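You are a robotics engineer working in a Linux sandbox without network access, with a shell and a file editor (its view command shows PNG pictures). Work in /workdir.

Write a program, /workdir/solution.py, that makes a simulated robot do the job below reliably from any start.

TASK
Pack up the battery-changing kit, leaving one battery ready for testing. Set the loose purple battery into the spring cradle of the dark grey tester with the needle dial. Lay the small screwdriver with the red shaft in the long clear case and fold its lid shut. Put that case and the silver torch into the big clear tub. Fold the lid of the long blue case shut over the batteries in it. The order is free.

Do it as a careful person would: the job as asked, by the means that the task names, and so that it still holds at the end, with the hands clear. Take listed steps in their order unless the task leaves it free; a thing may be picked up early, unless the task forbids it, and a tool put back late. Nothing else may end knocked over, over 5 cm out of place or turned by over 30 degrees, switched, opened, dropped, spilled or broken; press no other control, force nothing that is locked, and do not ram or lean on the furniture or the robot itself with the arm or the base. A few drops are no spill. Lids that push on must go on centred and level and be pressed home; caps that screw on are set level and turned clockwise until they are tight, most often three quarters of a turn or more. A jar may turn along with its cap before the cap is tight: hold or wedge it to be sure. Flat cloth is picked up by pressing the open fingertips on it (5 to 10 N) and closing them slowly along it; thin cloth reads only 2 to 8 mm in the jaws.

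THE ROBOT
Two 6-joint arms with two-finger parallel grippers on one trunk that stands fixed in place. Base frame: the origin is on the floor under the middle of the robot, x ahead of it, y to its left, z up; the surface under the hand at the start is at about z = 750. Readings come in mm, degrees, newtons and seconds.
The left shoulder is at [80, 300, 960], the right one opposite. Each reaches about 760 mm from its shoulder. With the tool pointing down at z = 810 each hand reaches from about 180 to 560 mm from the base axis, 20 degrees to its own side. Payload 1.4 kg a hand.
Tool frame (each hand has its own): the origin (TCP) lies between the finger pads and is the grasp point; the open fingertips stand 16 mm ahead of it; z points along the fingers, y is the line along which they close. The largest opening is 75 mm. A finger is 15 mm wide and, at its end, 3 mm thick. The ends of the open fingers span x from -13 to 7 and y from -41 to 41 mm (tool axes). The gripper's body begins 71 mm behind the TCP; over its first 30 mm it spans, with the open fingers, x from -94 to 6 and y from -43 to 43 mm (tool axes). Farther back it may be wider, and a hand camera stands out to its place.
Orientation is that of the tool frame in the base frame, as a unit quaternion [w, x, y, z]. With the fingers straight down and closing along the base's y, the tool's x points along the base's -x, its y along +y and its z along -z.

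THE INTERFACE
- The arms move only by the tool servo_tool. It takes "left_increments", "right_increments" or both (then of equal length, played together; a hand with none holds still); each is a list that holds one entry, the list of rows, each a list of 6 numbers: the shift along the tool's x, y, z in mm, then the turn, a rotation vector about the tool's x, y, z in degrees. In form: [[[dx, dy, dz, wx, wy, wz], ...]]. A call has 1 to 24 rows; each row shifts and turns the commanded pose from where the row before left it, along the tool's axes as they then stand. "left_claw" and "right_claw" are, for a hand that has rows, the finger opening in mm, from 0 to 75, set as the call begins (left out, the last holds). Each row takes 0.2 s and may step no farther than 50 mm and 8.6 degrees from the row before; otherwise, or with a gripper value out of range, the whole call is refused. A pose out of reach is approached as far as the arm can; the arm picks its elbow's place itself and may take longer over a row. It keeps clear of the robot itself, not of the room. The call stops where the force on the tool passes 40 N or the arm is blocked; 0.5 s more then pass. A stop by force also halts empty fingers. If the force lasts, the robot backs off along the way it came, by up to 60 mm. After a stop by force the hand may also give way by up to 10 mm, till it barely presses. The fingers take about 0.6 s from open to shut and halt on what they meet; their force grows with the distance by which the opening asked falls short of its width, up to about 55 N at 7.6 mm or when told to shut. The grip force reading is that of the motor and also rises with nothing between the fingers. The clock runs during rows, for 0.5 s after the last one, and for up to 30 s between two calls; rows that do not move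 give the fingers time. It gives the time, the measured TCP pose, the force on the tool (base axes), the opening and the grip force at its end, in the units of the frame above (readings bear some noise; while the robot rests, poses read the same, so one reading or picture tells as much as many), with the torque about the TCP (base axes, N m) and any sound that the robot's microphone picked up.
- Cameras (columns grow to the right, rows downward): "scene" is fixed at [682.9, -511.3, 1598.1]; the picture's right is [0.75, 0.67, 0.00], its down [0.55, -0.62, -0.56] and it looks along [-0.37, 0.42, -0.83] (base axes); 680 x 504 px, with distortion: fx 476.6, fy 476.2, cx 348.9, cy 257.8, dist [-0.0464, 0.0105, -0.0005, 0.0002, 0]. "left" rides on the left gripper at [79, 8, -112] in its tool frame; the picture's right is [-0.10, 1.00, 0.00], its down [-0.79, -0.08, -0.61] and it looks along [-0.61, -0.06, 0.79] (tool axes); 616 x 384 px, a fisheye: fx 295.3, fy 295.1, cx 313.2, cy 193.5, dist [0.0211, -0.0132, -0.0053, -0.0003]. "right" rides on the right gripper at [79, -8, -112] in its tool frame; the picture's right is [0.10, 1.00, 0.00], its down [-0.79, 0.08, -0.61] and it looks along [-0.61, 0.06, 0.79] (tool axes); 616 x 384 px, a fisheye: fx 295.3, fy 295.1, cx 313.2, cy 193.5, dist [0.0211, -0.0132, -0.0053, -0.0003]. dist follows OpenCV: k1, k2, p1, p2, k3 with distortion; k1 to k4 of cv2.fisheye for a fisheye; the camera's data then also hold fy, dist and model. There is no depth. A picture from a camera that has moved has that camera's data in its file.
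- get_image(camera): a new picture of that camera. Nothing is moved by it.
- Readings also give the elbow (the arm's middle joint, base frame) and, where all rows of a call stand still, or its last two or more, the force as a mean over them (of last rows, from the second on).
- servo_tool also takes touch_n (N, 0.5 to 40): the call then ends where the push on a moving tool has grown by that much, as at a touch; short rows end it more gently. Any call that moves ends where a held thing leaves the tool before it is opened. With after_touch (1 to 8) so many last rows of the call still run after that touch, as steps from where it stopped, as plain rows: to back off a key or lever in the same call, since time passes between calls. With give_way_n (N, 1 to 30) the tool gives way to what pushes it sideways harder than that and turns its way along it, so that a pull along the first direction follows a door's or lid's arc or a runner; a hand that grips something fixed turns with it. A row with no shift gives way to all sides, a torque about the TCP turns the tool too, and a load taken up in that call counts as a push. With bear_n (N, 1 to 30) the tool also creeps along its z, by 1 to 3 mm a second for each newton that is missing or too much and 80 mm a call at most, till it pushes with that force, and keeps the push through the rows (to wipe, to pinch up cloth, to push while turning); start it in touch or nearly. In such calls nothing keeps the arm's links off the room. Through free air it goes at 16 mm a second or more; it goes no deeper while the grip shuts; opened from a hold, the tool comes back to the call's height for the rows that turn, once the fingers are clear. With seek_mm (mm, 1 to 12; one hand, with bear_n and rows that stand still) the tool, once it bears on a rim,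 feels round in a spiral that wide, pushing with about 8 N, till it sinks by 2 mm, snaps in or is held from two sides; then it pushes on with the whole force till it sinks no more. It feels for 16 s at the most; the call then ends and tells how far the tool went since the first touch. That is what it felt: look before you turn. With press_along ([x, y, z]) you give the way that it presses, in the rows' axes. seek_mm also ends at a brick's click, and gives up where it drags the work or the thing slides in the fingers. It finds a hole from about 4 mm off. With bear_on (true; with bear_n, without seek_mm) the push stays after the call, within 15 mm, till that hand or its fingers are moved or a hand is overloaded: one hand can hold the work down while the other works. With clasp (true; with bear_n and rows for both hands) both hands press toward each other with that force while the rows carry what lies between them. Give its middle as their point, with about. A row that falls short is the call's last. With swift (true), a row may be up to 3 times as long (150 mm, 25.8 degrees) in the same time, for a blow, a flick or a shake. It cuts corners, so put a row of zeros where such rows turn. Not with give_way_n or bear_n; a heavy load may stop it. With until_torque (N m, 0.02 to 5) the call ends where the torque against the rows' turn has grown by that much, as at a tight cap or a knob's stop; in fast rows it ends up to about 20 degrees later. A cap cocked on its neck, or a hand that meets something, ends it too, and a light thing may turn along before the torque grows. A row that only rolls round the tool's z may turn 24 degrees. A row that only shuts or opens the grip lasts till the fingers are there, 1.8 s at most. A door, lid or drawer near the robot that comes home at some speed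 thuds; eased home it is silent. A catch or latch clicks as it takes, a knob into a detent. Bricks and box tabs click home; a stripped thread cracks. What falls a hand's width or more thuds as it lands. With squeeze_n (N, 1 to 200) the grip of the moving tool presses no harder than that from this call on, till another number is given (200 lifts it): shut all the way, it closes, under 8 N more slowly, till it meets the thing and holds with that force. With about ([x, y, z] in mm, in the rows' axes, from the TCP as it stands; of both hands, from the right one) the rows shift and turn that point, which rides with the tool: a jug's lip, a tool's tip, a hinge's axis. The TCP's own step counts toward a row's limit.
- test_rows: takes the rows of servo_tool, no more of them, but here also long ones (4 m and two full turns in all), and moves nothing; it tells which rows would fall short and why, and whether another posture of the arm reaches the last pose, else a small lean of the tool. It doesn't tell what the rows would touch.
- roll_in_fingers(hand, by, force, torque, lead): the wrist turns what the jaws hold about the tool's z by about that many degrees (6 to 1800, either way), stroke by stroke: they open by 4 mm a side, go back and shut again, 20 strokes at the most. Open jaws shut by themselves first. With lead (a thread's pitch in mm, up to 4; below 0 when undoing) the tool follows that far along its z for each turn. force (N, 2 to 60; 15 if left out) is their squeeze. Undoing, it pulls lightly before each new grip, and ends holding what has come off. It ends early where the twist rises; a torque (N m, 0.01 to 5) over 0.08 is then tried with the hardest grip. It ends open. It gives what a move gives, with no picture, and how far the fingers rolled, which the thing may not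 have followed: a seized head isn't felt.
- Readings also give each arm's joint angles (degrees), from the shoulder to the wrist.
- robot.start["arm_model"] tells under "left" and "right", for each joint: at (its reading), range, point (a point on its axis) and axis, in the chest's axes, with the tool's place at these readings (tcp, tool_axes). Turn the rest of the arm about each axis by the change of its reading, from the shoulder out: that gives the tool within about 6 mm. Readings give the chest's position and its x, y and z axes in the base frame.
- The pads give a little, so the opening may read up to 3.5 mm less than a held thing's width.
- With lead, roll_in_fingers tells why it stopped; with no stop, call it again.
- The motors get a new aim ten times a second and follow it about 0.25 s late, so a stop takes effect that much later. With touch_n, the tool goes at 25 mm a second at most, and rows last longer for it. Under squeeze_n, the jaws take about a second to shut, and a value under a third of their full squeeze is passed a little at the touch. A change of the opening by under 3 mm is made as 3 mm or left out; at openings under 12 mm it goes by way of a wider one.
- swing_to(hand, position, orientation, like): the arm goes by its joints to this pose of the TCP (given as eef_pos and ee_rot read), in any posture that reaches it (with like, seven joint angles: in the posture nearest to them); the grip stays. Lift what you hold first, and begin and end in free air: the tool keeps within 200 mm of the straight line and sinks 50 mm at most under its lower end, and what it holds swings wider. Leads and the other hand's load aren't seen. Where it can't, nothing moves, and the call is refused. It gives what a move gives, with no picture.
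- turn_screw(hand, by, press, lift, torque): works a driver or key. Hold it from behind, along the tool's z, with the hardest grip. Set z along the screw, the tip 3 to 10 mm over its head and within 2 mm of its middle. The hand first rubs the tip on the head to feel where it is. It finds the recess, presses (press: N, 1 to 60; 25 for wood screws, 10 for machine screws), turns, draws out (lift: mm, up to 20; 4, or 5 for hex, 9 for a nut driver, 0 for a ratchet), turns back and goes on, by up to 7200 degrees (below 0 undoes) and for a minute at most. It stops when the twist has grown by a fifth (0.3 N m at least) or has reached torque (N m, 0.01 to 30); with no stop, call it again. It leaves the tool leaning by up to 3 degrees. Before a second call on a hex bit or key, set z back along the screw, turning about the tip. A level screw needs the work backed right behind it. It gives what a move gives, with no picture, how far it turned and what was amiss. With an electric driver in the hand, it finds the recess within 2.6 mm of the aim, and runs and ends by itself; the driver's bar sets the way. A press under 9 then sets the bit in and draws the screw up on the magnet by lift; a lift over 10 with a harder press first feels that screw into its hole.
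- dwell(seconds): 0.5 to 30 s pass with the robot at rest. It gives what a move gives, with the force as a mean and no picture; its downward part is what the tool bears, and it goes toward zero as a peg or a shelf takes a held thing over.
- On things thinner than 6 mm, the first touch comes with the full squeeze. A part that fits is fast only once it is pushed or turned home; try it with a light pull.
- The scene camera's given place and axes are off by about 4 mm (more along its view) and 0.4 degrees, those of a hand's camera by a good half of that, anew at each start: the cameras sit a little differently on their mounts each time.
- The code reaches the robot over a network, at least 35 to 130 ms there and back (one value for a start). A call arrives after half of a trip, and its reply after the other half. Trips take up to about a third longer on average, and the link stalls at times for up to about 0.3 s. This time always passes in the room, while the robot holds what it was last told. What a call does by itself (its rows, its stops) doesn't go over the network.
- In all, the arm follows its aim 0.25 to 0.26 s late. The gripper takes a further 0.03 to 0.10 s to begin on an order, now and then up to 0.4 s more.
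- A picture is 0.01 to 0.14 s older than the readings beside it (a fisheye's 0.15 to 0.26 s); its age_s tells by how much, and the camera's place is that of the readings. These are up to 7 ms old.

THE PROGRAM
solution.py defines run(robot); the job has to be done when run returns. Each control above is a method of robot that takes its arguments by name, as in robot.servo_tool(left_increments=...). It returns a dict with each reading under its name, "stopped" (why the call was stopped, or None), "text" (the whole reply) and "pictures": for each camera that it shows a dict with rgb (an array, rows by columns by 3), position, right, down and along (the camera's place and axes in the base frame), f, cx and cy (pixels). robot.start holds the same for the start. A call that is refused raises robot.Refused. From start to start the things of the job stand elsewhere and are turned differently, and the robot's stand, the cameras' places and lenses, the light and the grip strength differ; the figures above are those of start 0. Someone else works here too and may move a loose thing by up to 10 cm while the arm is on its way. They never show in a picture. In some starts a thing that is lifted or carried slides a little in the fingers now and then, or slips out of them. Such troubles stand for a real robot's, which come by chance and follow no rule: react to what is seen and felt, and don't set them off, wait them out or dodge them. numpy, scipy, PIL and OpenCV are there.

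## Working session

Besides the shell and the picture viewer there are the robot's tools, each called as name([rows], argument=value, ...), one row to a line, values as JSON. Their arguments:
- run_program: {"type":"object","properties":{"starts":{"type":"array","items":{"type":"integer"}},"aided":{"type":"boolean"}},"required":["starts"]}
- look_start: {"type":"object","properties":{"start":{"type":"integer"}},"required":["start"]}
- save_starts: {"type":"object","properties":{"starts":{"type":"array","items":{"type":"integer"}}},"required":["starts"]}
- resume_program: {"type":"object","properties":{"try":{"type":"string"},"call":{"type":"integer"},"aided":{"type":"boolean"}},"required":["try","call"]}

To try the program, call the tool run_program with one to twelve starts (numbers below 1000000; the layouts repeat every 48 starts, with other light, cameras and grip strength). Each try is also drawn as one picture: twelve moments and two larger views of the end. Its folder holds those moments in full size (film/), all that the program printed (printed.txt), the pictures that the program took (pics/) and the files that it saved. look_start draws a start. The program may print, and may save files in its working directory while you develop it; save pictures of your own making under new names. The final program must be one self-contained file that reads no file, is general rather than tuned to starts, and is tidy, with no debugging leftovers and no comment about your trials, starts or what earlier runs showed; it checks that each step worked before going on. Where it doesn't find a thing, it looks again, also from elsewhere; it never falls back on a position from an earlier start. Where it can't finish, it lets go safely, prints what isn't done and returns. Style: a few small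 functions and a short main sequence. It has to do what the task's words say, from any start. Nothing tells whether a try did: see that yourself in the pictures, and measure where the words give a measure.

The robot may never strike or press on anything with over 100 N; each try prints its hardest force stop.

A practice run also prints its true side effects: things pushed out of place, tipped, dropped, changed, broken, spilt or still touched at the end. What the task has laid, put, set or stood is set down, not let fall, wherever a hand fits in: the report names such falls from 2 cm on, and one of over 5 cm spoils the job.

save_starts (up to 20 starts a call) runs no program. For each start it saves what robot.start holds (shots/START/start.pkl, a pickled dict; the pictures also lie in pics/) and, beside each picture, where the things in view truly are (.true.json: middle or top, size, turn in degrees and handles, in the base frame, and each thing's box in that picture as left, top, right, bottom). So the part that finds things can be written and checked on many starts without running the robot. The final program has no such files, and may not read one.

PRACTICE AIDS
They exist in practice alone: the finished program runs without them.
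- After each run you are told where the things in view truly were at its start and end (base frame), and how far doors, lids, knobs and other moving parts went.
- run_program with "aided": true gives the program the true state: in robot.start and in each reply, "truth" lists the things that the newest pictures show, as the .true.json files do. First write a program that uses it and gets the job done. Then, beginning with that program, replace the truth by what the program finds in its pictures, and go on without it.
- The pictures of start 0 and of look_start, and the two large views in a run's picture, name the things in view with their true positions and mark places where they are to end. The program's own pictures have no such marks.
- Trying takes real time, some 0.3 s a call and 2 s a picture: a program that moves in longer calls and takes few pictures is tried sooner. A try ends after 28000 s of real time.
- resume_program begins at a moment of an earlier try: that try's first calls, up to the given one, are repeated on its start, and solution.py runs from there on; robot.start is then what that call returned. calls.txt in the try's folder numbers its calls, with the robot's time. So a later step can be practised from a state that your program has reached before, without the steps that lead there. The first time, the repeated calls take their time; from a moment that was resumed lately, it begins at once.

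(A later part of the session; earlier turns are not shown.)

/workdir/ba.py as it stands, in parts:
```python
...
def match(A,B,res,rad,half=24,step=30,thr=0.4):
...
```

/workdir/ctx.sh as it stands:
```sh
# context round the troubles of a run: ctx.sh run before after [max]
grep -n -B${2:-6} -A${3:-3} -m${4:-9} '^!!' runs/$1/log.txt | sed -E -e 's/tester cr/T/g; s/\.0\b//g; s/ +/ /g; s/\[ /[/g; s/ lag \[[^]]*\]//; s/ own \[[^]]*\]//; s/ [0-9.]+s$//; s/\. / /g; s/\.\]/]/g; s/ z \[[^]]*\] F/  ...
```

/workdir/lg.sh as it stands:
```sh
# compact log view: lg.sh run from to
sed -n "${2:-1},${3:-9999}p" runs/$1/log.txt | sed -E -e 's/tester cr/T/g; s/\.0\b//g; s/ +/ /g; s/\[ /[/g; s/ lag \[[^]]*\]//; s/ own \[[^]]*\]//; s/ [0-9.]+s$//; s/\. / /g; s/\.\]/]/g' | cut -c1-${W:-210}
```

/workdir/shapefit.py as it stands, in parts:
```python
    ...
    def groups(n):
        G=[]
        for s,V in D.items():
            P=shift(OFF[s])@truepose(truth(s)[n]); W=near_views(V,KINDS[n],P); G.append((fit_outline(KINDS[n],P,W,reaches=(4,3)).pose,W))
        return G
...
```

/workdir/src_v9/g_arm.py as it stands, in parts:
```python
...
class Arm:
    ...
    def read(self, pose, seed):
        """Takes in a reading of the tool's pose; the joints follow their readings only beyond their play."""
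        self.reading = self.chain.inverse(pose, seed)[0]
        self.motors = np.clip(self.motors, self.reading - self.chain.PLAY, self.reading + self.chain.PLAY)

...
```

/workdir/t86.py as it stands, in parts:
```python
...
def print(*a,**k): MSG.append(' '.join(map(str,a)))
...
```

run_program(starts=[132,134,135,136,137,138,139,140,141,142], aided=true)

```text
start 132: the program ran to its end; ended at 349 s after 238 calls; force stops 0; side effects: none; picture: runs/053_start132/film.png
truly, at the start (base frame, mm): doubtful battery middle [694.0, 221.0, 757.0], turned 38.0 degrees; tester cradle top [604.0, 88.0, 760.0], turned -90.0 degrees; small screwdriver middle [285.0, 51.0, 757.0], turned 60.0 degrees; clear case top [494.0, 210.0, 754.0], turned -107.0 degrees; clear case lid middle [535.0, 197.0, 804.0], turned to 95.0 degrees (shut 0.0, open 95.0); clear case middle [494.0, 210.0, 759.0], turned -107.0 degrees; clear plastic tub middle [480.0, -129.0, 808.0], turned -90.0 degrees; torch middle [300.0, -195.0, 772.0], turned -91.0 degrees; blue case lid middle [483.0, -399.0, 808.0], turned to 90.0 degrees (shut 0.0, open 95.0); new battery middle [420.0, -333.0, 761.0], turned -88.0 degrees; new battery middle [436.0, -335.0, 761.0], turned -91.0 degrees; new battery middle [453.0, -341.0, 761.0], turned 94.0 degrees; blue case middle [440.0, -399.0, 760.0], turned -90.0 degrees; notebook middle [630.0, -430.0, 756.0], turned -6.0 degrees; test button middle [628.0, 91.0, 773.0], slid to -0.0 (shut 0.0, open 3.0); battery tester middle [640.0, 91.0, 764.0], turned -90.0 degrees
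truly, at the end (base frame, mm): doubtful battery middle [606.0, 77.0, 767.0], turned -87.0 degrees; tester cradle top [606.0, 77.0, 760.0], turned -86.0 degrees; small screwdriver middle [481.0, -124.0, 765.0], turned 0.0 degrees; clear case top [480.0, -117.0, 758.0], turned 0.0 degrees; clear case lid middle [480.0, -118.0, 778.0], turned to -0.0 degrees (shut 0.0, open 95.0); clear case middle [480.0, -117.0, 763.0], turned 0.0 degrees; clear plastic tub middle [480.0, -129.0, 808.0], turned -90.0 degrees; torch middle [476.0, -186.0, 775.0], turned 2.0 degrees; blue case lid middle [439.0, -399.0, 775.0], turned to -0.0 degrees (shut 0.0, open 95.0); blue case middle [440.0, -399.0, 760.0], turned -90.0 degrees; yellow duster middle [523.0, -692.0, 751.0], its own corners [[413.0, -599.0, 751.0], [428.0, -796.0, 752.0], [626.0, -781.0, 752.0], [611.0, -585.0, 752.0]], 100% lying open; new battery middle [420.0, -333.0, 761.0], turned -88.0 degrees; new battery middle [436.0, -335.0, 761.0], turned -91.0 degrees; new battery middle [453.0, -341.0, 761.0], turned 94.0 degrees
truly, parts that move: clear case lid turns from 0 (shut) to 95 (open) degrees: 95 at the start, -0 to 95 on the way, -0 at the end; blue case lid turns from 0 (shut) to 95 (open) degrees: 90 at the start, -0 to 90 on the way, -0 at the end; test button slides from 0 (shut) to 3 (open) mm: -0 at the start, -0 to -0 on the way, -0 at the end; reverse button slides from 0 (shut) to 2 (open) mm: -0 at the start, -0 to -0 on the way, -0 at the end; tester cradle spring slides from 0 (shut) to 6 (open) mm: -0 at the start, -0 to 3.6 on the way, 2.8 at the end; tester needle turns from -50 (shut) to 50 (open) degrees: -50 at the start, -50 to -50 on the way, -50 at the end; pink case lid turns from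 0 (shut) to 95 (open) degrees: -0 at the start, -0 to -0 on the way, -0 at the end

start 134: the program ran to its end; ended at 354 s after 252 calls; force stops 0; side effects: none; picture: runs/053_start134/film.png
truly, at the start (base frame, mm): doubtful battery middle [669.0, 171.0, 757.0], turned 56.0 degrees; tester cradle top [654.0, 76.0, 760.0], turned -90.0 degrees; small screwdriver middle [347.0, 150.0, 757.0], turned -89.0 degrees; clear case top [487.0, 179.0, 754.0], turned -177.0 degrees; clear case lid middle [490.0, 136.0, 804.0], turned to 95.0 degrees (shut 0.0, open 95.0); clear case middle [487.0, 179.0, 759.0], turned -177.0 degrees; clear plastic tub middle [581.0, -137.0, 808.0], turned -95.0 degrees; torch middle [344.0, -84.0, 772.0], turned -68.0 degrees; blue case lid middle [533.0, -411.0, 808.0], turned to 90.0 degrees (shut 0.0, open 95.0); new battery middle [470.0, -345.0, 761.0], turned -88.0 degrees; new battery middle [486.0, -347.0, 761.0], turned -91.0 degrees; new battery middle [503.0, -353.0, 761.0], turned 94.0 degrees; blue case middle [490.0, -411.0, 760.0], turned -90.0 degrees; notebook middle [680.0, -480.0, 756.0], turned -6.0 degrees; test button middle [678.0, 79.0, 773.0], slid to -0.0 (shut 0.0, open 3.0); battery tester middle [690.0, 79.0, 764.0], turned -90.0 degrees
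truly, at the end (base frame, mm): doubtful battery middle [660.0, 72.0, 767.0], turned -90.0 degrees; tester cradle top [660.0, 72.0, 760.0], turned -89.0 degrees; small screwdriver middle [569.0, -135.0, 769.0], turned 86.0 degrees; clear case top [591.0, -137.0, 763.0], turned 86.0 degrees; clear case lid middle [591.0, -137.0, 784.0], turned to -0.0 degrees (shut 0.0, open 95.0); clear case middle [591.0, -137.0, 769.0], turned 86.0 degrees; clear plastic tub middle [579.0, -136.0, 808.0], turned -94.0 degrees; torch middle [513.0, -136.0, 776.0], turned 86.0 degrees; blue case lid middle [489.0, -411.0, 775.0], turned to -0.0 degrees (shut 0.0, open 95.0); blue case middle [490.0, -411.0, 760.0], turned -90.0 degrees; new battery middle [470.0, -345.0, 761.0], turned -88.0 degrees; new battery middle [486.0, -347.0, 761.0], turned -91.0 degrees; new battery middle [503.0, -353.0, 761.0], turned 94.0 degrees
truly, parts that move: clear case lid turns from 0 (shut) to 95 (open) degrees: 95 at the start, -0 to 95 on the way, -0 at the end; blue case lid turns from 0 (shut) to 95 (open) degrees: 90 at the start, -0 to 90 on the way, -0 at the end; test button slides from 0 (shut) to 3 (open) mm: -0 at the start, -0 to -0 on the way, -0 at the end; reverse button slides from 0 (shut) to 2 (open) mm: -0 at the start, -0 to -0 on the way, -0 at the end; forward button slides from 0 (shut) to 2 (open) mm: -0 at the start, -0 to -0 on the way, -0 at the end; tester cradle spring slides from 0 (shut) to 6 (open) mm: -0 at the start, -0 to 3.5 on the way, 2.8 at the end; tester needle turns from -50 (shut) to 50 (open) degrees: -50 at the start, -50 to -50 on the way, -50 at the end; pink case lid turns from 0 (shut) to 95 (open) degrees: -0 at the start, -0 to -0 on the way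, -0 at the end

start 135: the program ran to its end; ended at 291 s after 208 calls; force stops 0; side effects: none; picture: runs/053_start135/film.png
truly, at the start (base frame, mm): doubtful battery middle [608.0, 420.0, 757.0], turned -50.0 degrees; tester cradle top [654.0, 281.0, 760.0], turned -90.0 degrees; small screwdriver middle [344.0, 192.0, 757.0], turned 72.0 degrees; clear case top [458.0, 386.0, 754.0], turned 30.0 degrees; clear case lid middle [436.0, 423.0, 804.0], turned to 95.0 degrees (shut 0.0, open 95.0); clear case middle [458.0, 386.0, 759.0], turned 30.0 degrees; clear plastic tub middle [575.0, 66.0, 808.0], turned -180.0 degrees; torch middle [340.0, 4.0, 772.0], turned -90.0 degrees; blue case lid middle [533.0, -206.0, 808.0], turned to 90.0 degrees (shut 0.0, open 95.0); blue case middle [490.0, -206.0, 760.0], turned -90.0 degrees; new battery middle [470.0, -140.0, 761.0], turned -88.0 degrees; new battery middle [486.0, -142.0, 761.0], turned -91.0 degrees; new battery middle [503.0, -148.0, 761.0], turned 94.0 degrees; notebook middle [680.0, -430.0, 756.0], turned -6.0 degrees; remote control middle [662.0, 640.0, 763.0], turned -86.0 degrees
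truly, at the end (base frame, mm): doubtful battery middle [659.0, 274.0, 767.0], turned -87.0 degrees; tester cradle top [657.0, 274.0, 760.0], turned -87.0 degrees; small screwdriver middle [566.0, 99.0, 765.0], turned -91.0 degrees; clear case top [589.0, 66.0, 759.0], turned -91.0 degrees; clear case lid middle [588.0, 66.0, 780.0], turned to -0.0 degrees (shut 0.0, open 95.0); clear case middle [589.0, 66.0, 765.0], turned -91.0 degrees; clear plastic tub middle [575.0, 67.0, 808.0], turned -180.0 degrees; torch middle [512.0, 80.0, 776.0], turned -91.0 degrees; blue case lid middle [489.0, -206.0, 775.0], turned to -0.0 degrees (shut 0.0, open 95.0); yellow duster middle [573.0, -692.0, 751.0], its own corners [[463.0, -599.0, 751.0], [478.0, -796.0, 752.0], [676.0, -781.0, 752.0], [661.0, -585.0, 752.0]], 100% lying open
truly, parts that move: clear case lid turns from 0 (shut) to 95 (open) degrees: 95 at the start, -0 to 95 on the way, -0 at the end; blue case lid turns from 0 (shut) to 95 (open) degrees: 90 at the start, -0 to 90 on the way, -0 at the end; tester cradle spring slides from 0 (shut) to 6 (open) mm: -0 at the start, -0 to 3.6 on the way, 2.8 at the end; test button slides from 0 (shut) to 3 (open) mm: -0 at the start, -0 to -0 on the way, -0 at the end; reverse button slides from 0 (shut) to 2 (open) mm: -0 at the start, -0 to -0 on the way, -0 at the end; forward button slides from 0 (shut) to 2 (open) mm: -0 at the start, -0 to -0 on the way, -0 at the end; pink case lid turns from 0 (shut) to 95 (open) degrees: -0 at the start, -0 to -0 on the way, -0 at the end; tester needle turns from -50 (shut) to 50 (open) degrees: -50 at the start, -50 to -50 on the way, -50 at the end

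start 136: the program ran to its end; ended at 391 s after 270 calls; force stops 0; side effects: none; picture: runs/053_start136/film.png
truly, at the start (base frame, mm): doubtful battery middle [645.0, 272.0, 757.0], turned 160.0 degrees; tester cradle top [654.0, 138.0, 760.0], turned -90.0 degrees; small screwdriver middle [336.0, 139.0, 757.0], turned -98.0 degrees; clear case top [483.0, 171.0, 754.0], turned -14.0 degrees; clear case lid middle [493.0, 213.0, 804.0], turned to 95.0 degrees (shut 0.0, open 95.0); clear case middle [483.0, 171.0, 759.0], turned -14.0 degrees; clear plastic tub middle [530.0, -63.0, 808.0], turned -85.0 degrees; torch middle [340.0, -139.0, 772.0], turned -90.0 degrees; blue case lid middle [533.0, -349.0, 808.0], turned to 90.0 degrees (shut 0.0, open 95.0); new battery middle [470.0, -283.0, 761.0], turned -88.0 degrees; new battery middle [486.0, -285.0, 761.0], turned -91.0 degrees; new battery middle [503.0, -291.0, 761.0], turned 94.0 degrees; blue case middle [490.0, -349.0, 760.0], turned -90.0 degrees; test button middle [678.0, 141.0, 773.0], slid to -0.0 (shut 0.0, open 3.0); notebook middle [680.0, -480.0, 756.0], turned -6.0 degrees; battery tester middle [690.0, 141.0, 764.0], turned -90.0 degrees
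truly, at the end (base frame, mm): doubtful battery middle [667.0, 135.0, 767.0], turned -89.0 degrees; tester cradle top [666.0, 135.0, 760.0], turned -89.0 degrees; small screwdriver middle [550.0, -65.0, 771.0], turned 95.0 degrees; clear case top [544.0, -63.0, 764.0], turned 95.0 degrees; clear case lid middle [544.0, -63.0, 784.0], turned to -0.0 degrees (shut 0.0, open 95.0); clear case middle [544.0, -63.0, 769.0], turned 95.0 degrees; clear plastic tub middle [530.0, -63.0, 808.0], turned -85.0 degrees; torch middle [470.0, -68.0, 776.0], turned 95.0 degrees; blue case lid middle [489.0, -349.0, 775.0], turned to -0.0 degrees (shut 0.0, open 95.0); blue case middle [490.0, -349.0, 760.0], turned -90.0 degrees; new battery middle [470.0, -283.0, 761.0], turned -88.0 degrees
truly, parts that move: clear case lid turns from 0 (shut) to 95 (open) degrees: 95 at the start, -0 to 95 on the way, -0 at the end; blue case lid turns from 0 (shut) to 95 (open) degrees: 90 at the start, -0 to 90 on the way, -0 at the end; test button slides from 0 (shut) to 3 (open) mm: -0 at the start, -0 to -0 on the way, -0 at the end; reverse button slides from 0 (shut) to 2 (open) mm: -0 at the start, -0 to -0 on the way, -0 at the end; forward button slides from 0 (shut) to 2 (open) mm: -0 at the start, -0 to -0 on the way, -0 at the end; tester cradle spring slides from 0 (shut) to 6 (open) mm: -0 at the start, -0 to 3.7 on the way, 2.8 at the end; tester needle turns from -50 (shut) to 50 (open) degrees: -50 at the start, -50 to -50 on the way, -50 at the end; pink case lid turns from 0 (shut) to 95 (open) degrees: -0 at the start, -0 to -0 on the way, -0 at the end

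start 137: the program ran to its end; ended at 374 s after 262 calls; force stops 0; side effects: none; picture: runs/053_start137/film.png
truly, at the start (base frame, mm): doubtful battery middle [601.0, 218.0, 757.0], turned 141.0 degrees; tester cradle top [554.0, 34.0, 760.0], turned -90.0 degrees; small screwdriver middle [306.0, 135.0, 757.0], turned -87.0 degrees; clear case top [426.0, 192.0, 754.0], turned -101.0 degrees; clear case lid middle [468.0, 184.0, 804.0], turned to 95.0 degrees (shut 0.0, open 95.0); clear case middle [426.0, 192.0, 759.0], turned -101.0 degrees; clear plastic tub middle [429.0, -170.0, 808.0], turned 2.0 degrees; torch middle [212.0, -186.0, 772.0], turned -84.0 degrees; blue case lid middle [433.0, -453.0, 808.0], turned to 90.0 degrees (shut 0.0, open 95.0); new battery middle [386.0, -389.0, 761.0], turned -91.0 degrees; new battery middle [370.0, -387.0, 761.0], turned -88.0 degrees; new battery middle [403.0, -395.0, 761.0], turned 94.0 degrees; blue case middle [390.0, -453.0, 760.0], turned -90.0 degrees; notebook middle [580.0, -480.0, 756.0], turned -6.0 degrees; tester cradle spring middle [554.0, 59.0, 767.0], slid to -0.0 (shut 0.0, open 6.0); plush bee middle [667.0, 467.0, 778.0]
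truly, at the end (base frame, mm): doubtful battery middle [558.0, 27.0, 767.0], turned -88.0 degrees; tester cradle top [558.0, 27.0, 760.0], turned -88.0 degrees; small screwdriver middle [432.0, -171.0, 765.0], turned -88.0 degrees; clear case top [439.0, -170.0, 758.0], turned -88.0 degrees; clear case lid middle [439.0, -170.0, 778.0], turned to -0.0 degrees (shut 0.0, open 95.0); clear case middle [439.0, -170.0, 763.0], turned -88.0 degrees; clear plastic tub middle [429.0, -170.0, 808.0], turned 1.0 degrees; torch middle [366.0, -161.0, 776.0], turned -88.0 degrees; blue case lid middle [389.0, -453.0, 775.0], turned to -0.0 degrees (shut 0.0, open 95.0); blue case middle [390.0, -453.0, 760.0], turned -90.0 degrees; new battery middle [370.0, -387.0, 761.0], turned -88.0 degrees; new battery middle [386.0, -389.0, 761.0], turned -91.0 degrees; new battery middle [403.0, -395.0, 761.0], turned 94.0 degrees; yellow duster middle [473.0, -742.0, 751.0], its own corners [[363.0, -649.0, 751.0], [378.0, -846.0, 752.0], [576.0, -831.0, 752.0], [561.0, -635.0, 752.0]], 100% lying open; remote control middle [562.0, 590.0, 763.0], turned -86.0 degrees; reverse button middle [596.0, 584.0, 777.0], slid to -0.0 (shut 0.0, open 2.0)
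truly, parts that move: clear case lid turns from 0 (shut) to 95 (open) degrees: 95 at the start, -0 to 95.1 on the way, -0 at the end; blue case lid turns from 0 (shut) to 95 (open) degrees: 90 at the start, -0 to 90 on the way, -0 at the end; tester cradle spring slides from 0 (shut) to 6 (open) mm: -0 at the start, -0 to 3.6 on the way, 2.8 at the end; test button slides from 0 (shut) to 3 (open) mm: -0 at the start, -0 to -0 on the way, -0 at the end; reverse button slides from 0 (shut) to 2 (open) mm: -0 at the start, -0 to -0 on the way, -0 at the end; forward button slides from 0 (shut) to 2 (open) mm: -0 at the start, -0 to -0 on the way, -0 at the end; tester needle turns from -50 (shut) to 50 (open) degrees: -50 at the start, -50 to -50 on the way, -50 at the end; pink case lid turns from 0 (shut) to 95 (open) degrees: -0 at the start, -0 to -0 on the way, -0 at the end

start 138: the program ran to its end; ended at 368 s after 270 calls; force stops 0; side effects: none; picture: runs/053_start138/film.png
truly, at the start (base frame, mm): doubtful battery middle [694.0, 57.0, 757.0], turned -45.0 degrees; tester cradle top [654.0, -45.0, 760.0], turned -90.0 degrees; small screwdriver middle [320.0, -86.0, 757.0], turned -115.0 degrees; clear case top [544.0, 68.0, 754.0], turned 69.0 degrees; clear case lid middle [504.0, 83.0, 804.0], turned to 95.0 degrees (shut 0.0, open 95.0); clear case middle [544.0, 68.0, 759.0], turned 69.0 degrees; clear plastic tub middle [598.0, -238.0, 808.0], turned 1.0 degrees; torch middle [321.0, -425.0, 772.0], turned 100.0 degrees; blue case lid middle [533.0, -532.0, 808.0], turned to 90.0 degrees (shut 0.0, open 95.0); new battery middle [470.0, -466.0, 761.0], turned -88.0 degrees; new battery middle [486.0, -468.0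, 761.0], turned -91.0 degrees; new battery middle [503.0, -474.0, 761.0], turned 94.0 degrees; blue case middle [490.0, -532.0, 760.0], turned -90.0 degrees; remote control middle [662.0, 540.0, 763.0], turned -86.0 degrees; notebook middle [680.0, -530.0, 756.0], turned -6.0 degrees; reverse button middle [696.0, 534.0, 777.0], slid to -0.0 (shut 0.0, open 2.0)
truly, at the end (base frame, mm): doubtful battery middle [672.0, -50.0, 767.0], turned -89.0 degrees; tester cradle top [671.0, -50.0, 760.0], turned -89.0 degrees; small screwdriver middle [587.0, -245.0, 765.0], turned -87.0 degrees; clear case top [609.0, -237.0, 758.0], turned 92.0 degrees; clear case lid middle [610.0, -237.0, 778.0], turned to -0.0 degrees (shut 0.0, open 95.0); clear case middle [609.0, -237.0, 763.0], turned 92.0 degrees; clear plastic tub middle [597.0, -238.0, 808.0], turned 1.0 degrees; torch middle [542.0, -236.0, 776.0], turned -90.0 degrees; blue case lid middle [489.0, -532.0, 775.0], turned to -0.0 degrees (shut 0.0, open 95.0); blue case middle [490.0, -532.0, 760.0], turned -90.0 degrees; new battery middle [470.0, -466.0, 761.0], turned -88.0 degrees; new battery middle [486.0, -468.0, 761.0], turned -91.0 degrees; new battery middle [503.0, -474.0, 761.0], turned 94.0 degrees
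truly, parts that move: clear case lid turns from 0 (shut) to 95 (open) degrees: 95 at the start, -0 to 95 on the way, -0 at the end; blue case lid turns from 0 (shut) to 95 (open) degrees: 90 at the start, -0 to 90 on the way, -0 at the end; reverse button slides from 0 (shut) to 2 (open) mm: -0 at the start, -0 to -0 on the way, -0 at the end; test button slides from 0 (shut) to 3 (open) mm: -0 at the start, -0 to -0 on the way, -0 at the end; forward button slides from 0 (shut) to 2 (open) mm: -0 at the start, -0 to -0 on the way, -0 at the end; tester cradle spring slides from 0 (shut) to 6 (open) mm: -0 at the start, -0 to 3.5 on the way, 2.8 at the end; tester needle turns from -50 (shut) to 50 (open) degrees: -50 at the start, -50 to -50 on the way, -50 at the end
stow_case: something is in the way of the left hand

start 139: the program ran to its end; ended at 348 s after 241 calls; force stops 0; side effects: none; picture: runs/053_start139/film.png
truly, at the start (base frame, mm): doubtful battery middle [584.0, 240.0, 757.0], turned -5.0 degrees; tester cradle top [604.0, 168.0, 760.0], turned -90.0 degrees; small screwdriver middle [417.0, 146.0, 757.0], turned 166.0 degrees; clear case top [401.0, 297.0, 754.0], turned 176.0 degrees; clear case lid middle [398.0, 254.0, 804.0], turned to 95.0 degrees (shut 0.0, open 95.0); clear case middle [401.0, 297.0, 759.0], turned 176.0 degrees; clear plastic tub middle [490.0, -41.0, 808.0], turned 96.0 degrees; torch middle [290.0, -109.0, 772.0], turned -90.0 degrees; blue case lid middle [483.0, -319.0, 808.0], turned to 90.0 degrees (shut 0.0, open 95.0); new battery middle [420.0, -253.0, 761.0], turned -88.0 degrees; new battery middle [436.0, -255.0, 761.0], turned -91.0 degrees; blue case middle [440.0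, -319.0, 760.0], turned -90.0 degrees; new battery middle [453.0, -261.0, 761.0], turned 94.0 degrees; tester cradle spring middle [604.0, 193.0, 767.0], slid to -0.0 (shut 0.0, open 6.0); test button middle [628.0, 171.0, 773.0], slid to -0.0 (shut 0.0, open 3.0); battery tester middle [640.0, 171.0, 764.0], turned -90.0 degrees
truly, at the end (base frame, mm): doubtful battery middle [606.0, 164.0, 767.0], turned -89.0 degrees; tester cradle top [605.0, 164.0, 760.0], turned -89.0 degrees; small screwdriver middle [487.0, -46.0, 767.0], turned -174.0 degrees; clear case top [493.0, -70.0, 768.0], turned -174.0 degrees; clear case lid middle [492.0, -64.0, 787.0], turned to -0.0 degrees (shut 0.0, open 95.0); clear case middle [493.0, -69.0, 773.0], turned -174.0 degrees; clear plastic tub middle [490.0, -41.0, 808.0], turned 96.0 degrees; torch middle [476.0, 25.0, 776.0], turned 4.0 degrees; blue case lid middle [439.0, -319.0, 775.0], turned to -0.0 degrees (shut 0.0, open 95.0); yellow duster middle [523.0, -742.0, 751.0], its own corners [[413.0, -649.0, 751.0], [428.0, -846.0, 752.0], [626.0, -831.0, 752.0], [611.0, -635.0, 752.0]], 100% lying open; blue case middle [440.0, -319.0, 760.0], turned -90.0 degrees
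truly, parts that move: clear case lid turns from 0 (shut) to 95 (open) degrees: 95 at the start, -0 to 95.1 on the way, -0 at the end; blue case lid turns from 0 (shut) to 95 (open) degrees: 90 at the start, -0 to 90 on the way, -0 at the end; tester cradle spring slides from 0 (shut) to 6 (open) mm: -0 at the start, -0 to 3.5 on the way, 2.8 at the end; test button slides from 0 (shut) to 3 (open) mm: -0 at the start, -0 to -0 on the way, -0 at the end; reverse button slides from 0 (shut) to 2 (open) mm: -0 at the start, -0 to -0 on the way, -0 at the end; forward button slides from 0 (shut) to 2 (open) mm: -0 at the start, -0 to -0 on the way, -0 at the end; pink case lid turns from 0 (shut) to 95 (open) degrees: -0 at the start, -0 to -0 on the way, -0 at the end; tester needle turns from -50 (shut) to 50 (open) degrees: -50 at the start, -50 to -50 on the way, -50 at the end
stow_torch: the torch is not where it was

start 140: the program ran to its end; ended at 352 s after 257 calls; force stops 0; side effects: none; picture: runs/053_start140/film.png
truly, at the start (base frame, mm): doubtful battery middle [644.0, 367.0, 757.0], turned 1.0 degrees; tester cradle top [604.0, 158.0, 760.0], turned -90.0 degrees; small screwdriver middle [294.0, 85.0, 757.0], turned -124.0 degrees; clear case top [450.0, 234.0, 754.0], turned 111.0 degrees; clear case lid middle [410.0, 218.0, 804.0], turned to 95.0 degrees (shut 0.0, open 95.0); clear case middle [450.0, 234.0, 759.0], turned 111.0 degrees; clear plastic tub middle [514.0, -63.0, 808.0], turned 3.0 degrees; torch middle [275.0, -187.0, 772.0], turned 87.0 degrees; blue case lid middle [483.0, -329.0, 808.0], turned to 90.0 degrees (shut 0.0, open 95.0); new battery middle [420.0, -263.0, 761.0], turned -88.0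 degrees; new battery middle [436.0, -265.0, 761.0], turned -91.0 degrees; new battery middle [453.0, -271.0, 761.0], turned 94.0 degrees; blue case middle [440.0, -329.0, 760.0], turned -90.0 degrees; notebook middle [630.0, -480.0, 756.0], turned -6.0 degrees; remote control middle [612.0, 590.0, 763.0], turned -86.0 degrees; plastic pot plant middle [614.0, 684.0, 823.0], turned -90.0 degrees
truly, at the end (base frame, mm): doubtful battery middle [608.0, 153.0, 767.0], turned -88.0 degrees; tester cradle top [607.0, 153.0, 760.0], turned -88.0 degrees; small screwdriver middle [567.0, -90.0, 765.0], turned 90.0 degrees; clear case top [589.0, -89.0, 759.0], turned -89.0 degrees; clear case lid middle [588.0, -89.0, 779.0], turned to -0.0 degrees (shut 0.0, open 95.0); clear case middle [589.0, -89.0, 764.0], turned -89.0 degrees; clear plastic tub middle [576.0, -89.0, 808.0], turned 2.0 degrees; torch middle [511.0, -78.0, 776.0], turned -89.0 degrees; blue case lid middle [439.0, -329.0, 775.0], turned to -0.0 degrees (shut 0.0, open 95.0); blue case middle [440.0, -329.0, 760.0], turned -90.0 degrees; yellow duster middle [523.0, -742.0, 751.0], its own corners [[413.0, -649.0, 751.0], [428.0, -846.0, 752.0], [626.0, -831.0, 752.0], [611.0, -635.0, 752.0]], 100% lying open; new battery middle [420.0, -263.0, 761.0], turned -88.0 degrees
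truly, parts that move: clear case lid turns from 0 (shut) to 95 (open) degrees: 95 at the start, -0 to 95 on the way, -0 at the end; blue case lid turns from 0 (shut) to 95 (open) degrees: 90 at the start, -0 to 90 on the way, -0 at the end; reverse button slides from 0 (shut) to 2 (open) mm: -0 at the start, -0 to -0 on the way, -0 at the end; test button slides from 0 (shut) to 3 (open) mm: -0 at the start, -0 to -0 on the way, -0 at the end; tester cradle spring slides from 0 (shut) to 6 (open) mm: -0 at the start, -0 to 3.6 on the way, 2.8 at the end; forward button slides from 0 (shut) to 2 (open) mm: -0 at the start, -0 to -0 on the way, -0 at the end; pink case lid turns from 0 (shut) to 95 (open) degrees: -0 at the start, -0 to -0 on the way, -0 at the end; tester needle turns from -50 (shut) to 50 (open) degrees: -50 at the start, -50 to -50 on the way, -50 at the end
stow_case: the tub has been moved

start 141: the program ran to its end; ended at 373 s after 266 calls; force stops 0; side effects: none; picture: runs/053_start141/film.png
truly, at the start (base frame, mm): doubtful battery middle [653.0, 196.0, 757.0], turned -163.0 degrees; tester cradle top [604.0, 84.0, 760.0], turned -90.0 degrees; small screwdriver middle [346.0, 63.0, 757.0], turned -170.0 degrees; clear case top [431.0, 205.0, 754.0], turned -125.0 degrees; clear case lid middle [466.0, 180.0, 804.0], turned to 95.0 degrees (shut 0.0, open 95.0); clear case middle [431.0, 205.0, 759.0], turned -125.0 degrees; clear plastic tub middle [488.0, -109.0, 808.0], turned -1.0 degrees; torch middle [280.0, -252.0, 772.0], turned -96.0 degrees; blue case lid middle [483.0, -403.0, 808.0], turned to 90.0 degrees (shut 0.0, open 95.0); new battery middle [420.0, -337.0, 761.0], turned -88.0 degrees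; new battery middle [436.0, -339.0, 761.0], turned -91.0 degrees; new battery middle [453.0, -345.0, 761.0], turned 94.0 degrees; blue case middle [440.0, -403.0, 760.0], turned -90.0 degrees; notebook middle [630.0, -480.0, 756.0], turned -6.0 degrees; test button middle [628.0, 87.0, 773.0], slid to -0.0 (shut 0.0, open 3.0); battery tester middle [640.0, 87.0, 764.0], turned -90.0 degrees
truly, at the end (base frame, mm): doubtful battery middle [607.0, 81.0, 767.0], turned -88.0 degrees; tester cradle top [605.0, 81.0, 760.0], turned -88.0 degrees; small screwdriver middle [474.0, -111.0, 765.0], turned -89.0 degrees; clear case top [498.0, -110.0, 758.0], turned -89.0 degrees; clear case lid middle [497.0, -110.0, 778.0], turned to -0.0 degrees (shut 0.0, open 95.0); clear case middle [498.0, -110.0, 763.0], turned -89.0 degrees; clear plastic tub middle [488.0, -109.0, 808.0], turned -1.0 degrees; torch middle [420.0, -109.0, 776.0], turned 90.0 degrees; blue case lid middle [439.0, -403.0, 775.0], turned to -0.0 degrees (shut 0.0, open 95.0); blue case middle [440.0, -403.0, 760.0], turned -90.0 degrees; new battery middle [420.0, -337.0, 761.0], turned -88.0 degrees; yellow duster middle [523.0, -742.0, 751.0], its own corners [[413.0, -649.0, 751.0], [428.0, -846.0, 752.0], [626.0, -831.0, 752.0], [611.0, -635.0, 752.0]], 100% lying open; new battery middle [436.0, -339.0, 761.0], turned -91.0 degrees; new battery middle [453.0, -345.0, 761.0], turned 94.0 degrees
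truly, parts that move: clear case lid turns from 0 (shut) to 95 (open) degrees: 95 at the start, -0 to 95.4 on the way, -0 at the end; blue case lid turns from 0 (shut) to 95 (open) degrees: 90 at the start, -0 to 90 on the way, -0 at the end; test button slides from 0 (shut) to 3 (open) mm: -0 at the start, -0 to -0 on the way, -0 at the end; reverse button slides from 0 (shut) to 2 (open) mm: -0 at the start, -0 to -0 on the way, -0 at the end; forward button slides from 0 (shut) to 2 (open) mm: -0 at the start, -0 to -0 on the way, -0 at the end; tester cradle spring slides from 0 (shut) to 6 (open) mm: -0 at the start, -0 to 3.6 on the way, 2.8 at the end; tester needle turns from -50 (shut) to 50 (open) degrees: -50 at the start, -50 to -50 on the way, -50 at the end; pink case lid turns from 0 (shut) to 95 (open) degrees: -0 at the start, -0 to -0 on the way, -0 at the end

start 142: the program ran to its end; ended at 346 s after 251 calls; force stops 0; side effects: none; picture: runs/053_start142/film.png
truly, at the start (base frame, mm): doubtful battery middle [449.0, 289.0, 757.0], turned -167.0 degrees; tester cradle top [554.0, 153.0, 760.0], turned -90.0 degrees; small screwdriver middle [271.0, 300.0, 757.0], turned -145.0 degrees; clear case top [400.0, 186.0, 754.0], turned 0.0 degrees; clear case lid middle [400.0, 229.0, 804.0], turned to 95.0 degrees (shut 0.0, open 95.0); clear case middle [400.0, 186.0, 759.0], turned 0.0 degrees; clear plastic tub middle [510.0, -52.0, 808.0], turned 81.0 degrees; torch middle [304.0, -108.0, 772.0], turned -84.0 degrees; blue case lid middle [433.0, -334.0, 808.0], turned to 90.0 degrees (shut 0.0, open 95.0); new battery middle [403.0, -276.0, 761.0], turned 94.0 degrees; new battery middle [386.0, -270.0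, 761.0], turned -91.0 degrees; new battery middle [370.0, -268.0, 761.0], turned -88.0 degrees; blue case middle [390.0, -334.0, 760.0], turned -90.0 degrees; tester cradle spring middle [554.0, 178.0, 767.0], slid to -0.0 (shut 0.0, open 6.0); test button middle [578.0, 156.0, 773.0], slid to -0.0 (shut 0.0, open 3.0); battery tester middle [590.0, 156.0, 764.0], turned -90.0 degrees
truly, at the end (base frame, mm): doubtful battery middle [559.0, 147.0, 767.0], turned -88.0 degrees; tester cradle top [559.0, 147.0, 760.0], turned -88.0 degrees; small screwdriver middle [511.0, -61.0, 765.0], turned -7.0 degrees; clear case top [512.0, -38.0, 759.0], turned 173.0 degrees; clear case lid middle [512.0, -38.0, 780.0], turned to -0.0 degrees (shut 0.0, open 95.0); clear case middle [512.0, -38.0, 765.0], turned 173.0 degrees; clear plastic tub middle [510.0, -52.0, 808.0], turned 81.0 degrees; torch middle [490.0, -103.0, 776.0], turned 171.0 degrees; blue case lid middle [389.0, -334.0, 775.0], turned to -0.0 degrees (shut 0.0, open 95.0); yellow duster middle [473.0, -742.0, 751.0], its own corners [[363.0, -649.0, 751.0], [378.0, -846.0, 752.0], [576.0, -831.0, 752.0], [561.0, -635.0, 752.0]], 100% lying open; blue case middle [390.0, -334.0, 760.0], turned -90.0 degrees; new battery middle [370.0, -268.0, 761.0], turned -88.0 degrees; new battery middle [386.0, -270.0, 761.0], turned -91.0 degrees; new battery middle [403.0, -276.0, 761.0], turned 94.0 degrees; plastic pot plant middle [564.0, 684.0, 823.0], turned -90.0 degrees; remote control middle [562.0, 590.0, 763.0], turned -86.0 degrees
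truly, parts that move: clear case lid turns from 0 (shut) to 95 (open) degrees: 95 at the start, -0 to 95 on the way, -0 at the end; blue case lid turns from 0 (shut) to 95 (open) degrees: 90 at the start, -0 to 90 on the way, -0 at the end; tester cradle spring slides from 0 (shut) to 6 (open) mm: -0 at the start, -0 to 3.6 on the way, 2.8 at the end; test button slides from 0 (shut) to 3 (open) mm: -0 at the start, -0 to -0 on the way, -0 at the end; reverse button slides from 0 (shut) to 2 (open) mm: -0 at the start, -0 to -0 on the way, -0 at the end; forward button slides from 0 (shut) to 2 (open) mm: -0 at the start, -0 to -0 on the way, -0 at the end; tester needle turns from -50 (shut) to 50 (open) degrees: -50 at the start, -50 to -50 on the way, -50 at the end; pink case lid turns from 0 (shut) to 95 (open) degrees: -0 at the start, -0 to -0 on the way, -0 at the end
```

```bash
cd /workdir; bash ctx.sh 053_start138 14 8; echo ----; bash lg.sh 053_start139 | sed -n '/== stow_case/,$p' | grep -v -E "^ (scene|settled|look [0-9]+ \(#[0-9]+\) matches [0-9]+$)" | tail -48 | cut -c1-220 | sed -E 's/ z \[[^]]*\] F/ F/'; for f in f86_*; do echo $f $(grep -c " ok " $f) $(wc -l < $f); grep -v " ok " $f | cut -c1-250; done
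```

```text
 #163 t226 l (509.5 70.4 914.5) F [3.2 -1.6 1.4] gap 75.1 0 
 look 50 (#164) matches 204
 search ['CLEAR_SHUT'] (545.8 70 750) yaw 68.8 agree 0.95 moved [0.7 -1.4 -0.8]
 #166 t227.4 l (509.1 70.8 914.6) F [-2.4 0.7 -1.1] gap 75.1 0.1 
 #167 t228.2 l (509.1 70.8 914.7) F [-0.7 0.6 -0.6] gap 75.1 0 
 #168 t230.4 l (532.7 54.5 803.6) F [-6.2 3 1 ] gap 75.1 0.2 
 look 52 (#169) matches 101
 search ['CLEAR_SHUT'] (545.3 70.1 750) yaw 69 agree 0.88 moved [-0.5 0 0.2]
 #171 t231.6 l (537.2 52.5 803.1) F [-1.9 0.5 0.6] gap 75.1 0.1 
 #172 t232.3 l (534.8 55.8 802.2) F [-4.2 2.1 0.4] gap 75.1 0 
 settled [-0.1 1.4 -0.8 0.2 0.2 0.1]
 #173 t233.7 l (544.4 48.4 780.1) F [-6.3 4.6 2.3] gap 75.1 0.2 screwdriver>570,48,764,-111/19 | case>553,64,776,69/51
!! stow_case: something is in the way of the left hand
 approach left clear case holding None cost 1.3 goal (553.8 94.6 772) x [-35.8 -93.4 0 ] z [9.8 -3.7 -99.5]
 #174 t242 l (506.6 72 907.6) F [6.3 -3.8 0.1] gap 75.1 0.2 screwdriver>563,50,761,-111/14 | case>544,67,759,69/19
 #175 t247.4 l (521.6 106.3 913.5) F [9.3 -2.5 2.4] gap 75.1 0.1 
 #176 t248.5 l (524.1 108 913.7) F [2.8 -0.4 0.5] gap 75.1 0 
 #177 t249.3 l (523.1 108.2 913) F [-3.4 0.6 -1.7] gap 75.1 0.1 
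 look 54 (#178) matches 332
 search ['CLEAR_SHUT'] (545.9 69 750) yaw 68.9 agree 0.93 moved [0.7 -1.1 -0.1]
----
 search ['TORCH'] (329.8 -186.4 750) yaw -79.2 agree 0.54 moved [42.1 -76.6 10.6]
 #196 t289.5 r (252 -272.3 969.6) F [2.3 0.1 1.2] gap 74.9 0 
 search ['TORCH'] (329.8 -186.6 750) yaw -79.3 agree 0.58 moved [42.2 -76.9 10.5]
 #199 t293.2 r (317.4 -376.1 953.4) F [-1.5 1.6 0.5] gap 74.9 0 
 search ['TORCH'] (330 -186.7 750) yaw -79.3 agree 0.60 moved [42.4 -76.9 10.4]
 #202 t298.5 r (495.3 -319.1 941.8) F [-3.1 -0.9 -0.6] gap 74.9 0.1 
 search ['TORCH'] (330.1 -186.7 750) yaw -79.4 agree 0.62 moved [42.5 -77 10.4]
 approach right torch holding None cost 1.3 goal (325.8 -167.2 770.5) x [-18.4 98.3 0 ] z [20.4 3.8 -97.8]
 #205 t305.6 r (321.8 -167.2 912.8) F [3.4 0.3 0.7] gap 74.9 0.3 
 #206 t306.4 r (321.8 -167 912.9) F [-0.6 -0.7 0.1] gap 74.9 0.1 
 search ['TORCH'] (329.7 -186.2 750) yaw -79.6 agree 0.46 moved [-0.5 0.6 -0.2]
 #209 t308.2 r (321.7 -166.9 912.8) F [0.7 0.5 -0.2] gap 46 0 
 #210 t310.4 r (317 -166.6 800.4) F [1 -0.2 1.6] gap 46 0 
 search ['TORCH'] (331.3 -191.1 750) yaw -78.1 agree 0.36 moved [1.7 -4.9 1.6]
 #213 t311.9 r (318 -172.8 800.5) F [-0.6 1.4 -1.8] gap 46 0 
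 #214 t312.8 r (320.1 -173.2 801.5) F [-0.4 1.4 -2.6] gap 46 0 
 #215 t314.2 r (324.5 -172.5 770.4) F [-1.7 -0.2 5.5] gap 46 0 
 #216 t315 r (324.6 -172.5 770.3) F [-3.5 -1.8 4.7] gap 46 0.1 
 #217 t315.8 r (324.7 -172.4 770.1) F [-4.3 -1.4 5.7] gap 46 0.3 
 #218 t316.6 r (324.8 -172.9 770.1) F [0.5 -2.2 4.5] gap 46 0.2 
 #219 t317.5 r (324.7 -172.7 770.1) F [0.5 -2.1 5.1] gap 46 0.1 
 #220 t319.1 r (324.6 -173 769.8) F [0.2 -0.7 8.1] gap 46 0 
 pressed [-0 -0 -2] [-2 -1.3 1.3 -0.3 0.4 0.2]
 #221 t320.9 r (323.6 -174.5 768.3) F [0.2 -0.4 4.7] gap 28.9 25.8 torch>327,-187,772,-79/45
 approach right tub holding torch cost 2.2 goal (464.8 19.4 780.9) x [-99.5 -10.2 -0.9] z [-3.9 45.2 -89.1]
 #222 t323 r (316.8 -169.2 910.2) F [0.6 -1.4 -5.5] gap 28.9 25.7 torch>320,-182,914,-80/46 | inhand [-4.7 1.6 0.1] yaw -1 span 46/43
 #223 t326.6 r (441.1 -12.4 916.2) F [-4.2 -1.7 -2.9] gap 28.9 25.9 torch>455,-12,921,5/57 | inhand [-3.9 1.4 1.2] yaw -1 span 57/44
 #224 t327.5 r (439.4 -12.5 916.6) F [-4.6 -1.7 -3.1] gap 28.9 26.1 inhand [-3.3 1.4 1 ] yaw -2 span 58/44
 search ['BLUE_SHUT'] (439.4 -317 750) yaw -89.9 agree 0.43 moved [-0.9 2.9 0 ]
 search ['TUB'] (489.6 -41.1 750) yaw 96.1 agree 0.97 moved [0.4 0.6 -0.1]
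 #227 t330.3 r (463.1 7.5 809) F [-7.5 -2.8 -1.8] gap 28.9 26.1 torch>478,8,814,5/59 | inhand [-3 1.6 1.6] yaw -1 span 59/44
 search ['TUB'] (489.3 -41.6 750) yaw 96.2 agree 0.98 moved [-0.3 -0.5 0.2]
 #230 t331.6 r (465.5 7.1 807.6) F [1.2 1.4 -2.6] gap 28.9 25.7 torch>480,8,812,5/56 | inhand [-3.3 1.5 0.7] yaw -1 span 56/44
 #231 t332.5 r (465.6 6.1 807.2) F [6.8 2.8 -3.4] gap 28.9 25.9 inhand [-3.4 1.7 1 ] yaw -1 span 56/44
 #232 t333.3 r (462 4.1 808.9) F [3 1.5 -3.3] gap 28.9 25.5 torch>477,5,813,5/58 | inhand [-2.9 1.3 0.6] yaw -1 span 58/44
 #233 t334.1 r (465.2 5.2 809.2) F [-0.9 -0.3 -2.7] gap 28.9 25.6 torch>480,6,814,5/55 | inhand [-3 1.5 1 ] yaw -1 span 55/44
 #234 t335.5 r (463.1 19.9 783.5) F [-0.1 -1.1 -1.6] gap 28.9 25.7 torch>478,20,788,5/56 | inhand [-3 0.9 1.2] yaw -1 span 56/44
 #235 t336.4 r (464.6 21 781.5) F [3.1 -0.1 -1.8] gap 28.9 25.9 torch>480,22,786,5/56 | inhand [-2.4 1.6 0.7] yaw -1 span 56/44
 #236 t337.4 r (463.6 19 778.7) F [1.6 0.2 -1.1] gap 28.9 25.9 torch>479,20,784,5/55
 #237 t338.5 r (463.6 19 778.7) F [1 -0.6 -0.9] gap 38.8 0 torch>476,25,776,4/44
 #238 t341.1 r (445.4 -15.3 910.2) F [2.6 1.7 -1 ] gap 38.8 0.1 
== state return_tub at call 239
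== return_tub t 341.1 call 239
== state stand_clear at call 239
== stand_clear t 341.1 call 239
 #240 t347 r (177.9 -610.1 931.6) F [2.1 -3.3 1 ] gap 38.8 0.1 
 #241 t347.8 r (177.8 -610.1 931.6) F [2 -2.4 0 ] gap 38.8 0 
end t 347.8 cpu 38.274976892 MB 317
f86_battery.txt 90 96
4 BAD ['load_battery: neither hand can take the battery to its place'] to [780. 137.] gap 101 tester  cpu 15
4 BAD ['load_battery: neither hand can take the battery to its place'] to [780. 154.] gap 119 tester  cpu 15
38 BAD ['load_battery: neither hand can take the battery to its place'] to [717. 150.] gap 8 tester  cpu 21
42 BAD ['load_battery: neither hand can take the battery to its place'] to [776. 112.] gap 102 tester  cpu 37
45 BAD ['load_battery: neither hand can take the battery to its place'] to [692. 150.] gap 9 tester  cpu 35
47 BAD ['load_battery: neither hand can take the battery to its place'] to [735. 157.] gap 52 tester  cpu 19
f86_clear_case.txt 52 53
42 BAD ['stow_screwdriver: neither hand can take the screwdriver to its place', 'stow_case: neither hand can take the clear case to its place'] to [626. 123.] gap 25 tester 0 cpu 13
f86_tester.txt 86 96
0 BAD ['load_battery: neither hand can take the battery to its place'] to [563. -26.] gap 2 tub  cpu 1
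2 BAD ['load_battery: neither hand can take the battery to its place'] to [728.  50.] gap 23 tub  cpu 1
4 BAD ['load_battery: neither hand can take the battery to its place'] to [725. -38.] gap 24 tub  cpu 0
4 BAD ['load_battery: neither hand can take the battery to its place'] to [725. -21.] gap 41 tub  cpu 0
40 BAD ['load_battery: neither hand can take the battery to its place'] to [747. 126.] gap 99 tub  cpu 1
42 BAD ['load_battery: neither hand can take the battery to its place'] to [736.  10.] gap 7 battery  cpu 0
42 BAD ['load_battery: neither hand can take the battery to its place'] to [586.   1.] gap 1 clear case  cpu 0
21 BAD ['load_battery: neither hand can take the battery to its place'] to [571.   7.] gap 27 tub  cpu 1
29 BAD ['load_battery: neither hand can take the battery to its place'] to [541. 197.] gap 13 clear case  cpu 1
33 BAD ['load_battery: neither hand can take the battery to its place'] to [729.  88.] gap 91 tub  cpu 2
```

```bash
cd /workdir && grep -n -A14 "== stow_case" runs/053_start138/log.txt | cut -c1-220 | grep -v scene; cat > t87.py <<'E'
# lateral error at the end of the slide onto the clear case
import glob,re,numpy as np
R=[]
for f in sorted(glob.glob('runs/04[2-9]*/log.txt')+glob.glob('runs/05*/log.txt')):
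    L=open(f).read().splitlines()
    for i,l in enumerate(L):
        m=re.match(r' approach (\w+) clear case holding None cost (\S+) goal \((\S+) (\S+) (\S+)\) x \[(.*)\] z \[(.*)\]',l)
        if not m or float(m[5])>790: continue
        g=np.array(m.groups()[2:5],float); x=np.array(m[6].split(),float)/100; z=np.array(m[7].split(),float)/100; y=np.cross(z,x)
        corr=np.zeros(3); st=0; near=None
        for k in L[i+1:i+40]:
            s=re.match(r"   search \['CLEAR_SHUT'\].*moved \[(.*)\]",k)
            if s: corr[:2]+=np.array(s[1].split(),float)[:2]
            s=re.match(r"   settled \[(.*?)\]",k)
            if s and near is None: near=np.array(s[1].split(),float)[:3]; continue
            s=re.match(r"  #\d+ t\S+ \w \((\S+) (\S+) (\S+)\)(.*)",k)
            if s and near is not None:
                p=np.array(s.groups()[:3],float); R.append(((near@y),(p-g-corr)@y,(p-g-corr)[2],f[5:-8],'case>' in s[4])); break
            if k.startswith('!!'): break
A=np.array([r[:3] for r in R]); print(len(A),A.std(0),abs(A).max(0))
for r in R:
    if abs(r[1])>2.5 or r[4]: print(np.round(r[:3],1),r[3:])
E
python3 t87.py
```

```text
218:== stow_case t 217.0 call 161
219- approach left clear case holding None cost 1.3 goal (535.8 48.7 771.8) x [ 36.   91.3 -19. ] z [  3.  -21.5 -97.6]
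220-  #162 t225.2 l (509.0 70.6 912.4) z [  3.5 -22.2 -97.4] F [-5.   1.7 -0.8] gap 75.1 0.2 
221-  #163 t226.0 l (509.5 70.4 914.5) z [  3.7 -22.3 -97.4] F [ 3.2 -1.6  1.4] gap 75.1 0.0 
222-   look 50 (#164) own [-0.35, -0.11, -0.26, 0.04, 0.17, 0.03] matches 204 0.2s
224-   search ['CLEAR_SHUT'] (545.8 70.0 750.0) yaw 68.8 agree 0.95 moved [ 0.7 -1.4 -0.8] 0.0s
225-  #166 t227.4 l (509.1 70.8 914.6) z [  3.6 -22.3 -97.4] F [-2.4  0.7 -1.1] gap 75.1 0.1 
226-  #167 t228.2 l (509.1 70.8 914.7) z [  3.6 -22.3 -97.4] F [-0.7  0.6 -0.6] gap 75.1 0.0 
227-  #168 t230.4 l (532.7 54.5 803.6) z [  2.6 -21.  -97.7] F [-6.2  3.   1. ] gap 75.1 0.2 
228-   look 52 (#169) own [-0.34, -0.08, -0.01, 0.01, 0.04, -0.06] matches 101 0.2s
230-   search ['CLEAR_SHUT'] (545.3 70.1 750.0) yaw 69.0 agree 0.88 moved [-0.5  0.   0.2] 0.1s
231-  #171 t231.6 l (537.2 52.5 803.1) z [  3.7 -22.2 -97.4] F [-1.9  0.5  0.6] gap 75.1 0.1 
232-  #172 t232.3 l (534.8 55.8 802.2) z [  2.4 -21.2 -97.7] F [-4.2  2.1  0.4] gap 75.1 0.0 
79 [0.82383081 1.62848674 2.23038549] [ 1.9168102  8.3178102 11.4      ]
[ 0.7 -0.1 -2.3] ('042_start105', True)
[-0.4 -2.8 -2.9] ('045_start111', False)
[-0.3 -6.1 11.4] ('045_start113', True)
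[-0.7  8.3  8.3] ('053_start138', True)
[ 1.   2.5 -5.2] ('053_start138', False)
[ 0.5 -0.6 -3.7] ('053_start141', True)
```

```bash
cd /workdir && for r in runs/0[1-5]*; do [ -f $r/log.txt ] && grep -H -B1 "slipped out" $r/log.txt | grep -v "^--" | sed -E 's/ z \[[^]]*\] F \[[^]]*\]//; s#runs/##; s#/log.txt.##; s/ +/ /g' | cut -c1-260 | grep -v '!!'; done; ls -d runs/0[2-5]* | while read r; do [ -f $r/log.txt ] && head -1 $r/log.txt | grep -q survey && grep -q "== stow_torch" $r/log.txt && echo $r; done | wc -l
```

```text
015_start2 #109 t241.8 l (643.5 110.2 788.2) gap 0.0 45.3 stopped in row 8 (left hand): the held thing left the tool; the commanded pose is now the measured one | battery>667,97,774,-78/33 | tester>661,105,760,-89 | tub>586,-106,808,87/116 | battery test>697,1
017_start22 #109 t166.9 l (513.8 31.8 793.7) gap 0.0 41.3 stopped in row 5 (left hand): the held thing left the tool; the commanded pose is now the measured one | battery>522,29,772,-102/29 | tester>517,30,760,-94 | battery test>553,30,764,-94/27 | inhand [-0.
018_start4 #224 t380.0 l (627.9 5.1 764.7) gap 0.0 44.5 stopped in row 5 (left hand): the held thing left the tool; the commanded pose is now the measured one | battery>660,-13,771,-97/23 | tester>659,-13,760,-100 | battery test>695,-16,764,-100/27 | inhand [1
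021_start19 #230 t331.3 l (235.6 36.2 847.8) gap 0.0 19.6 stopped in row 5 (left hand): the held thing left the tool; the commanded pose is now the measured one | torch>239,42,772,-91/44 | inhand [ -2.4 3.4 -78.1] yaw -1 span 44/45
021_start24 #216 t309.9 r (284.7 -324.8 903.7) gap 0.0 39.9 stopped in row 7 (right hand): the held thing left the tool; the commanded pose is now the measured one | torch>291,-330,772,-79/44 | inhand [ -15. 3.7 -134. ] yaw -4 span 44/45
021_start26 #173 t260.9 l (464.6 200.7 858.7) gap 32.9 0.0 stopped in row 5 (left hand): the held thing left the tool; the commanded pose is now the measured one | screwdriver>448,221,761,-58/14 | case>453,221,759,-58/19 | inhand [ 2.7 0.5 -88.3] yaw 1 span 19
039_start34 #223 t311.4 r (347.9 -11.0 929.6) gap 0.0 7.9 heard: thud | stopped in row 8 (right hand): the held thing left the tool; the commanded pose is now the measured one | screwdriver>488,-2,765,178/14 | case>481,-26,763,-2/19 | tub>482,-14,808,-90/116 |
039_start40 #214 t312.0 r (338.7 74.6 908.3) gap 38.4 0.1 stopped in row 7 (right hand): the held thing left the tool; the commanded pose is now the measured one | screwdriver>308,73,761,-113/14 | case>337,86,759,-109/19 | inhand [ -31.5 -7. -139.1] yaw 10 spa
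051_start125 #189 t275.2 l (428.9 261.6 877.2) gap 22.7 0.1 stopped in row 6 (left hand): the held thing left the tool; the commanded pose is now the measured one | screwdriver>396,259,761,-180/14 | case>414,266,759,-3/19 | inhand [ 8. 3.5 -107.2] yaw 1 span 1
051_start131 #250 t340.4 r (246.5 -190.5 875.5) gap 0.0 43.9 stopped in row 6 (right hand): the held thing left the tool; the commanded pose is now the measured one | torch>248,-177,772,-109/63 | inhand [ -7.9 -3.2 -106.5] yaw 0 span 63/44
79
```

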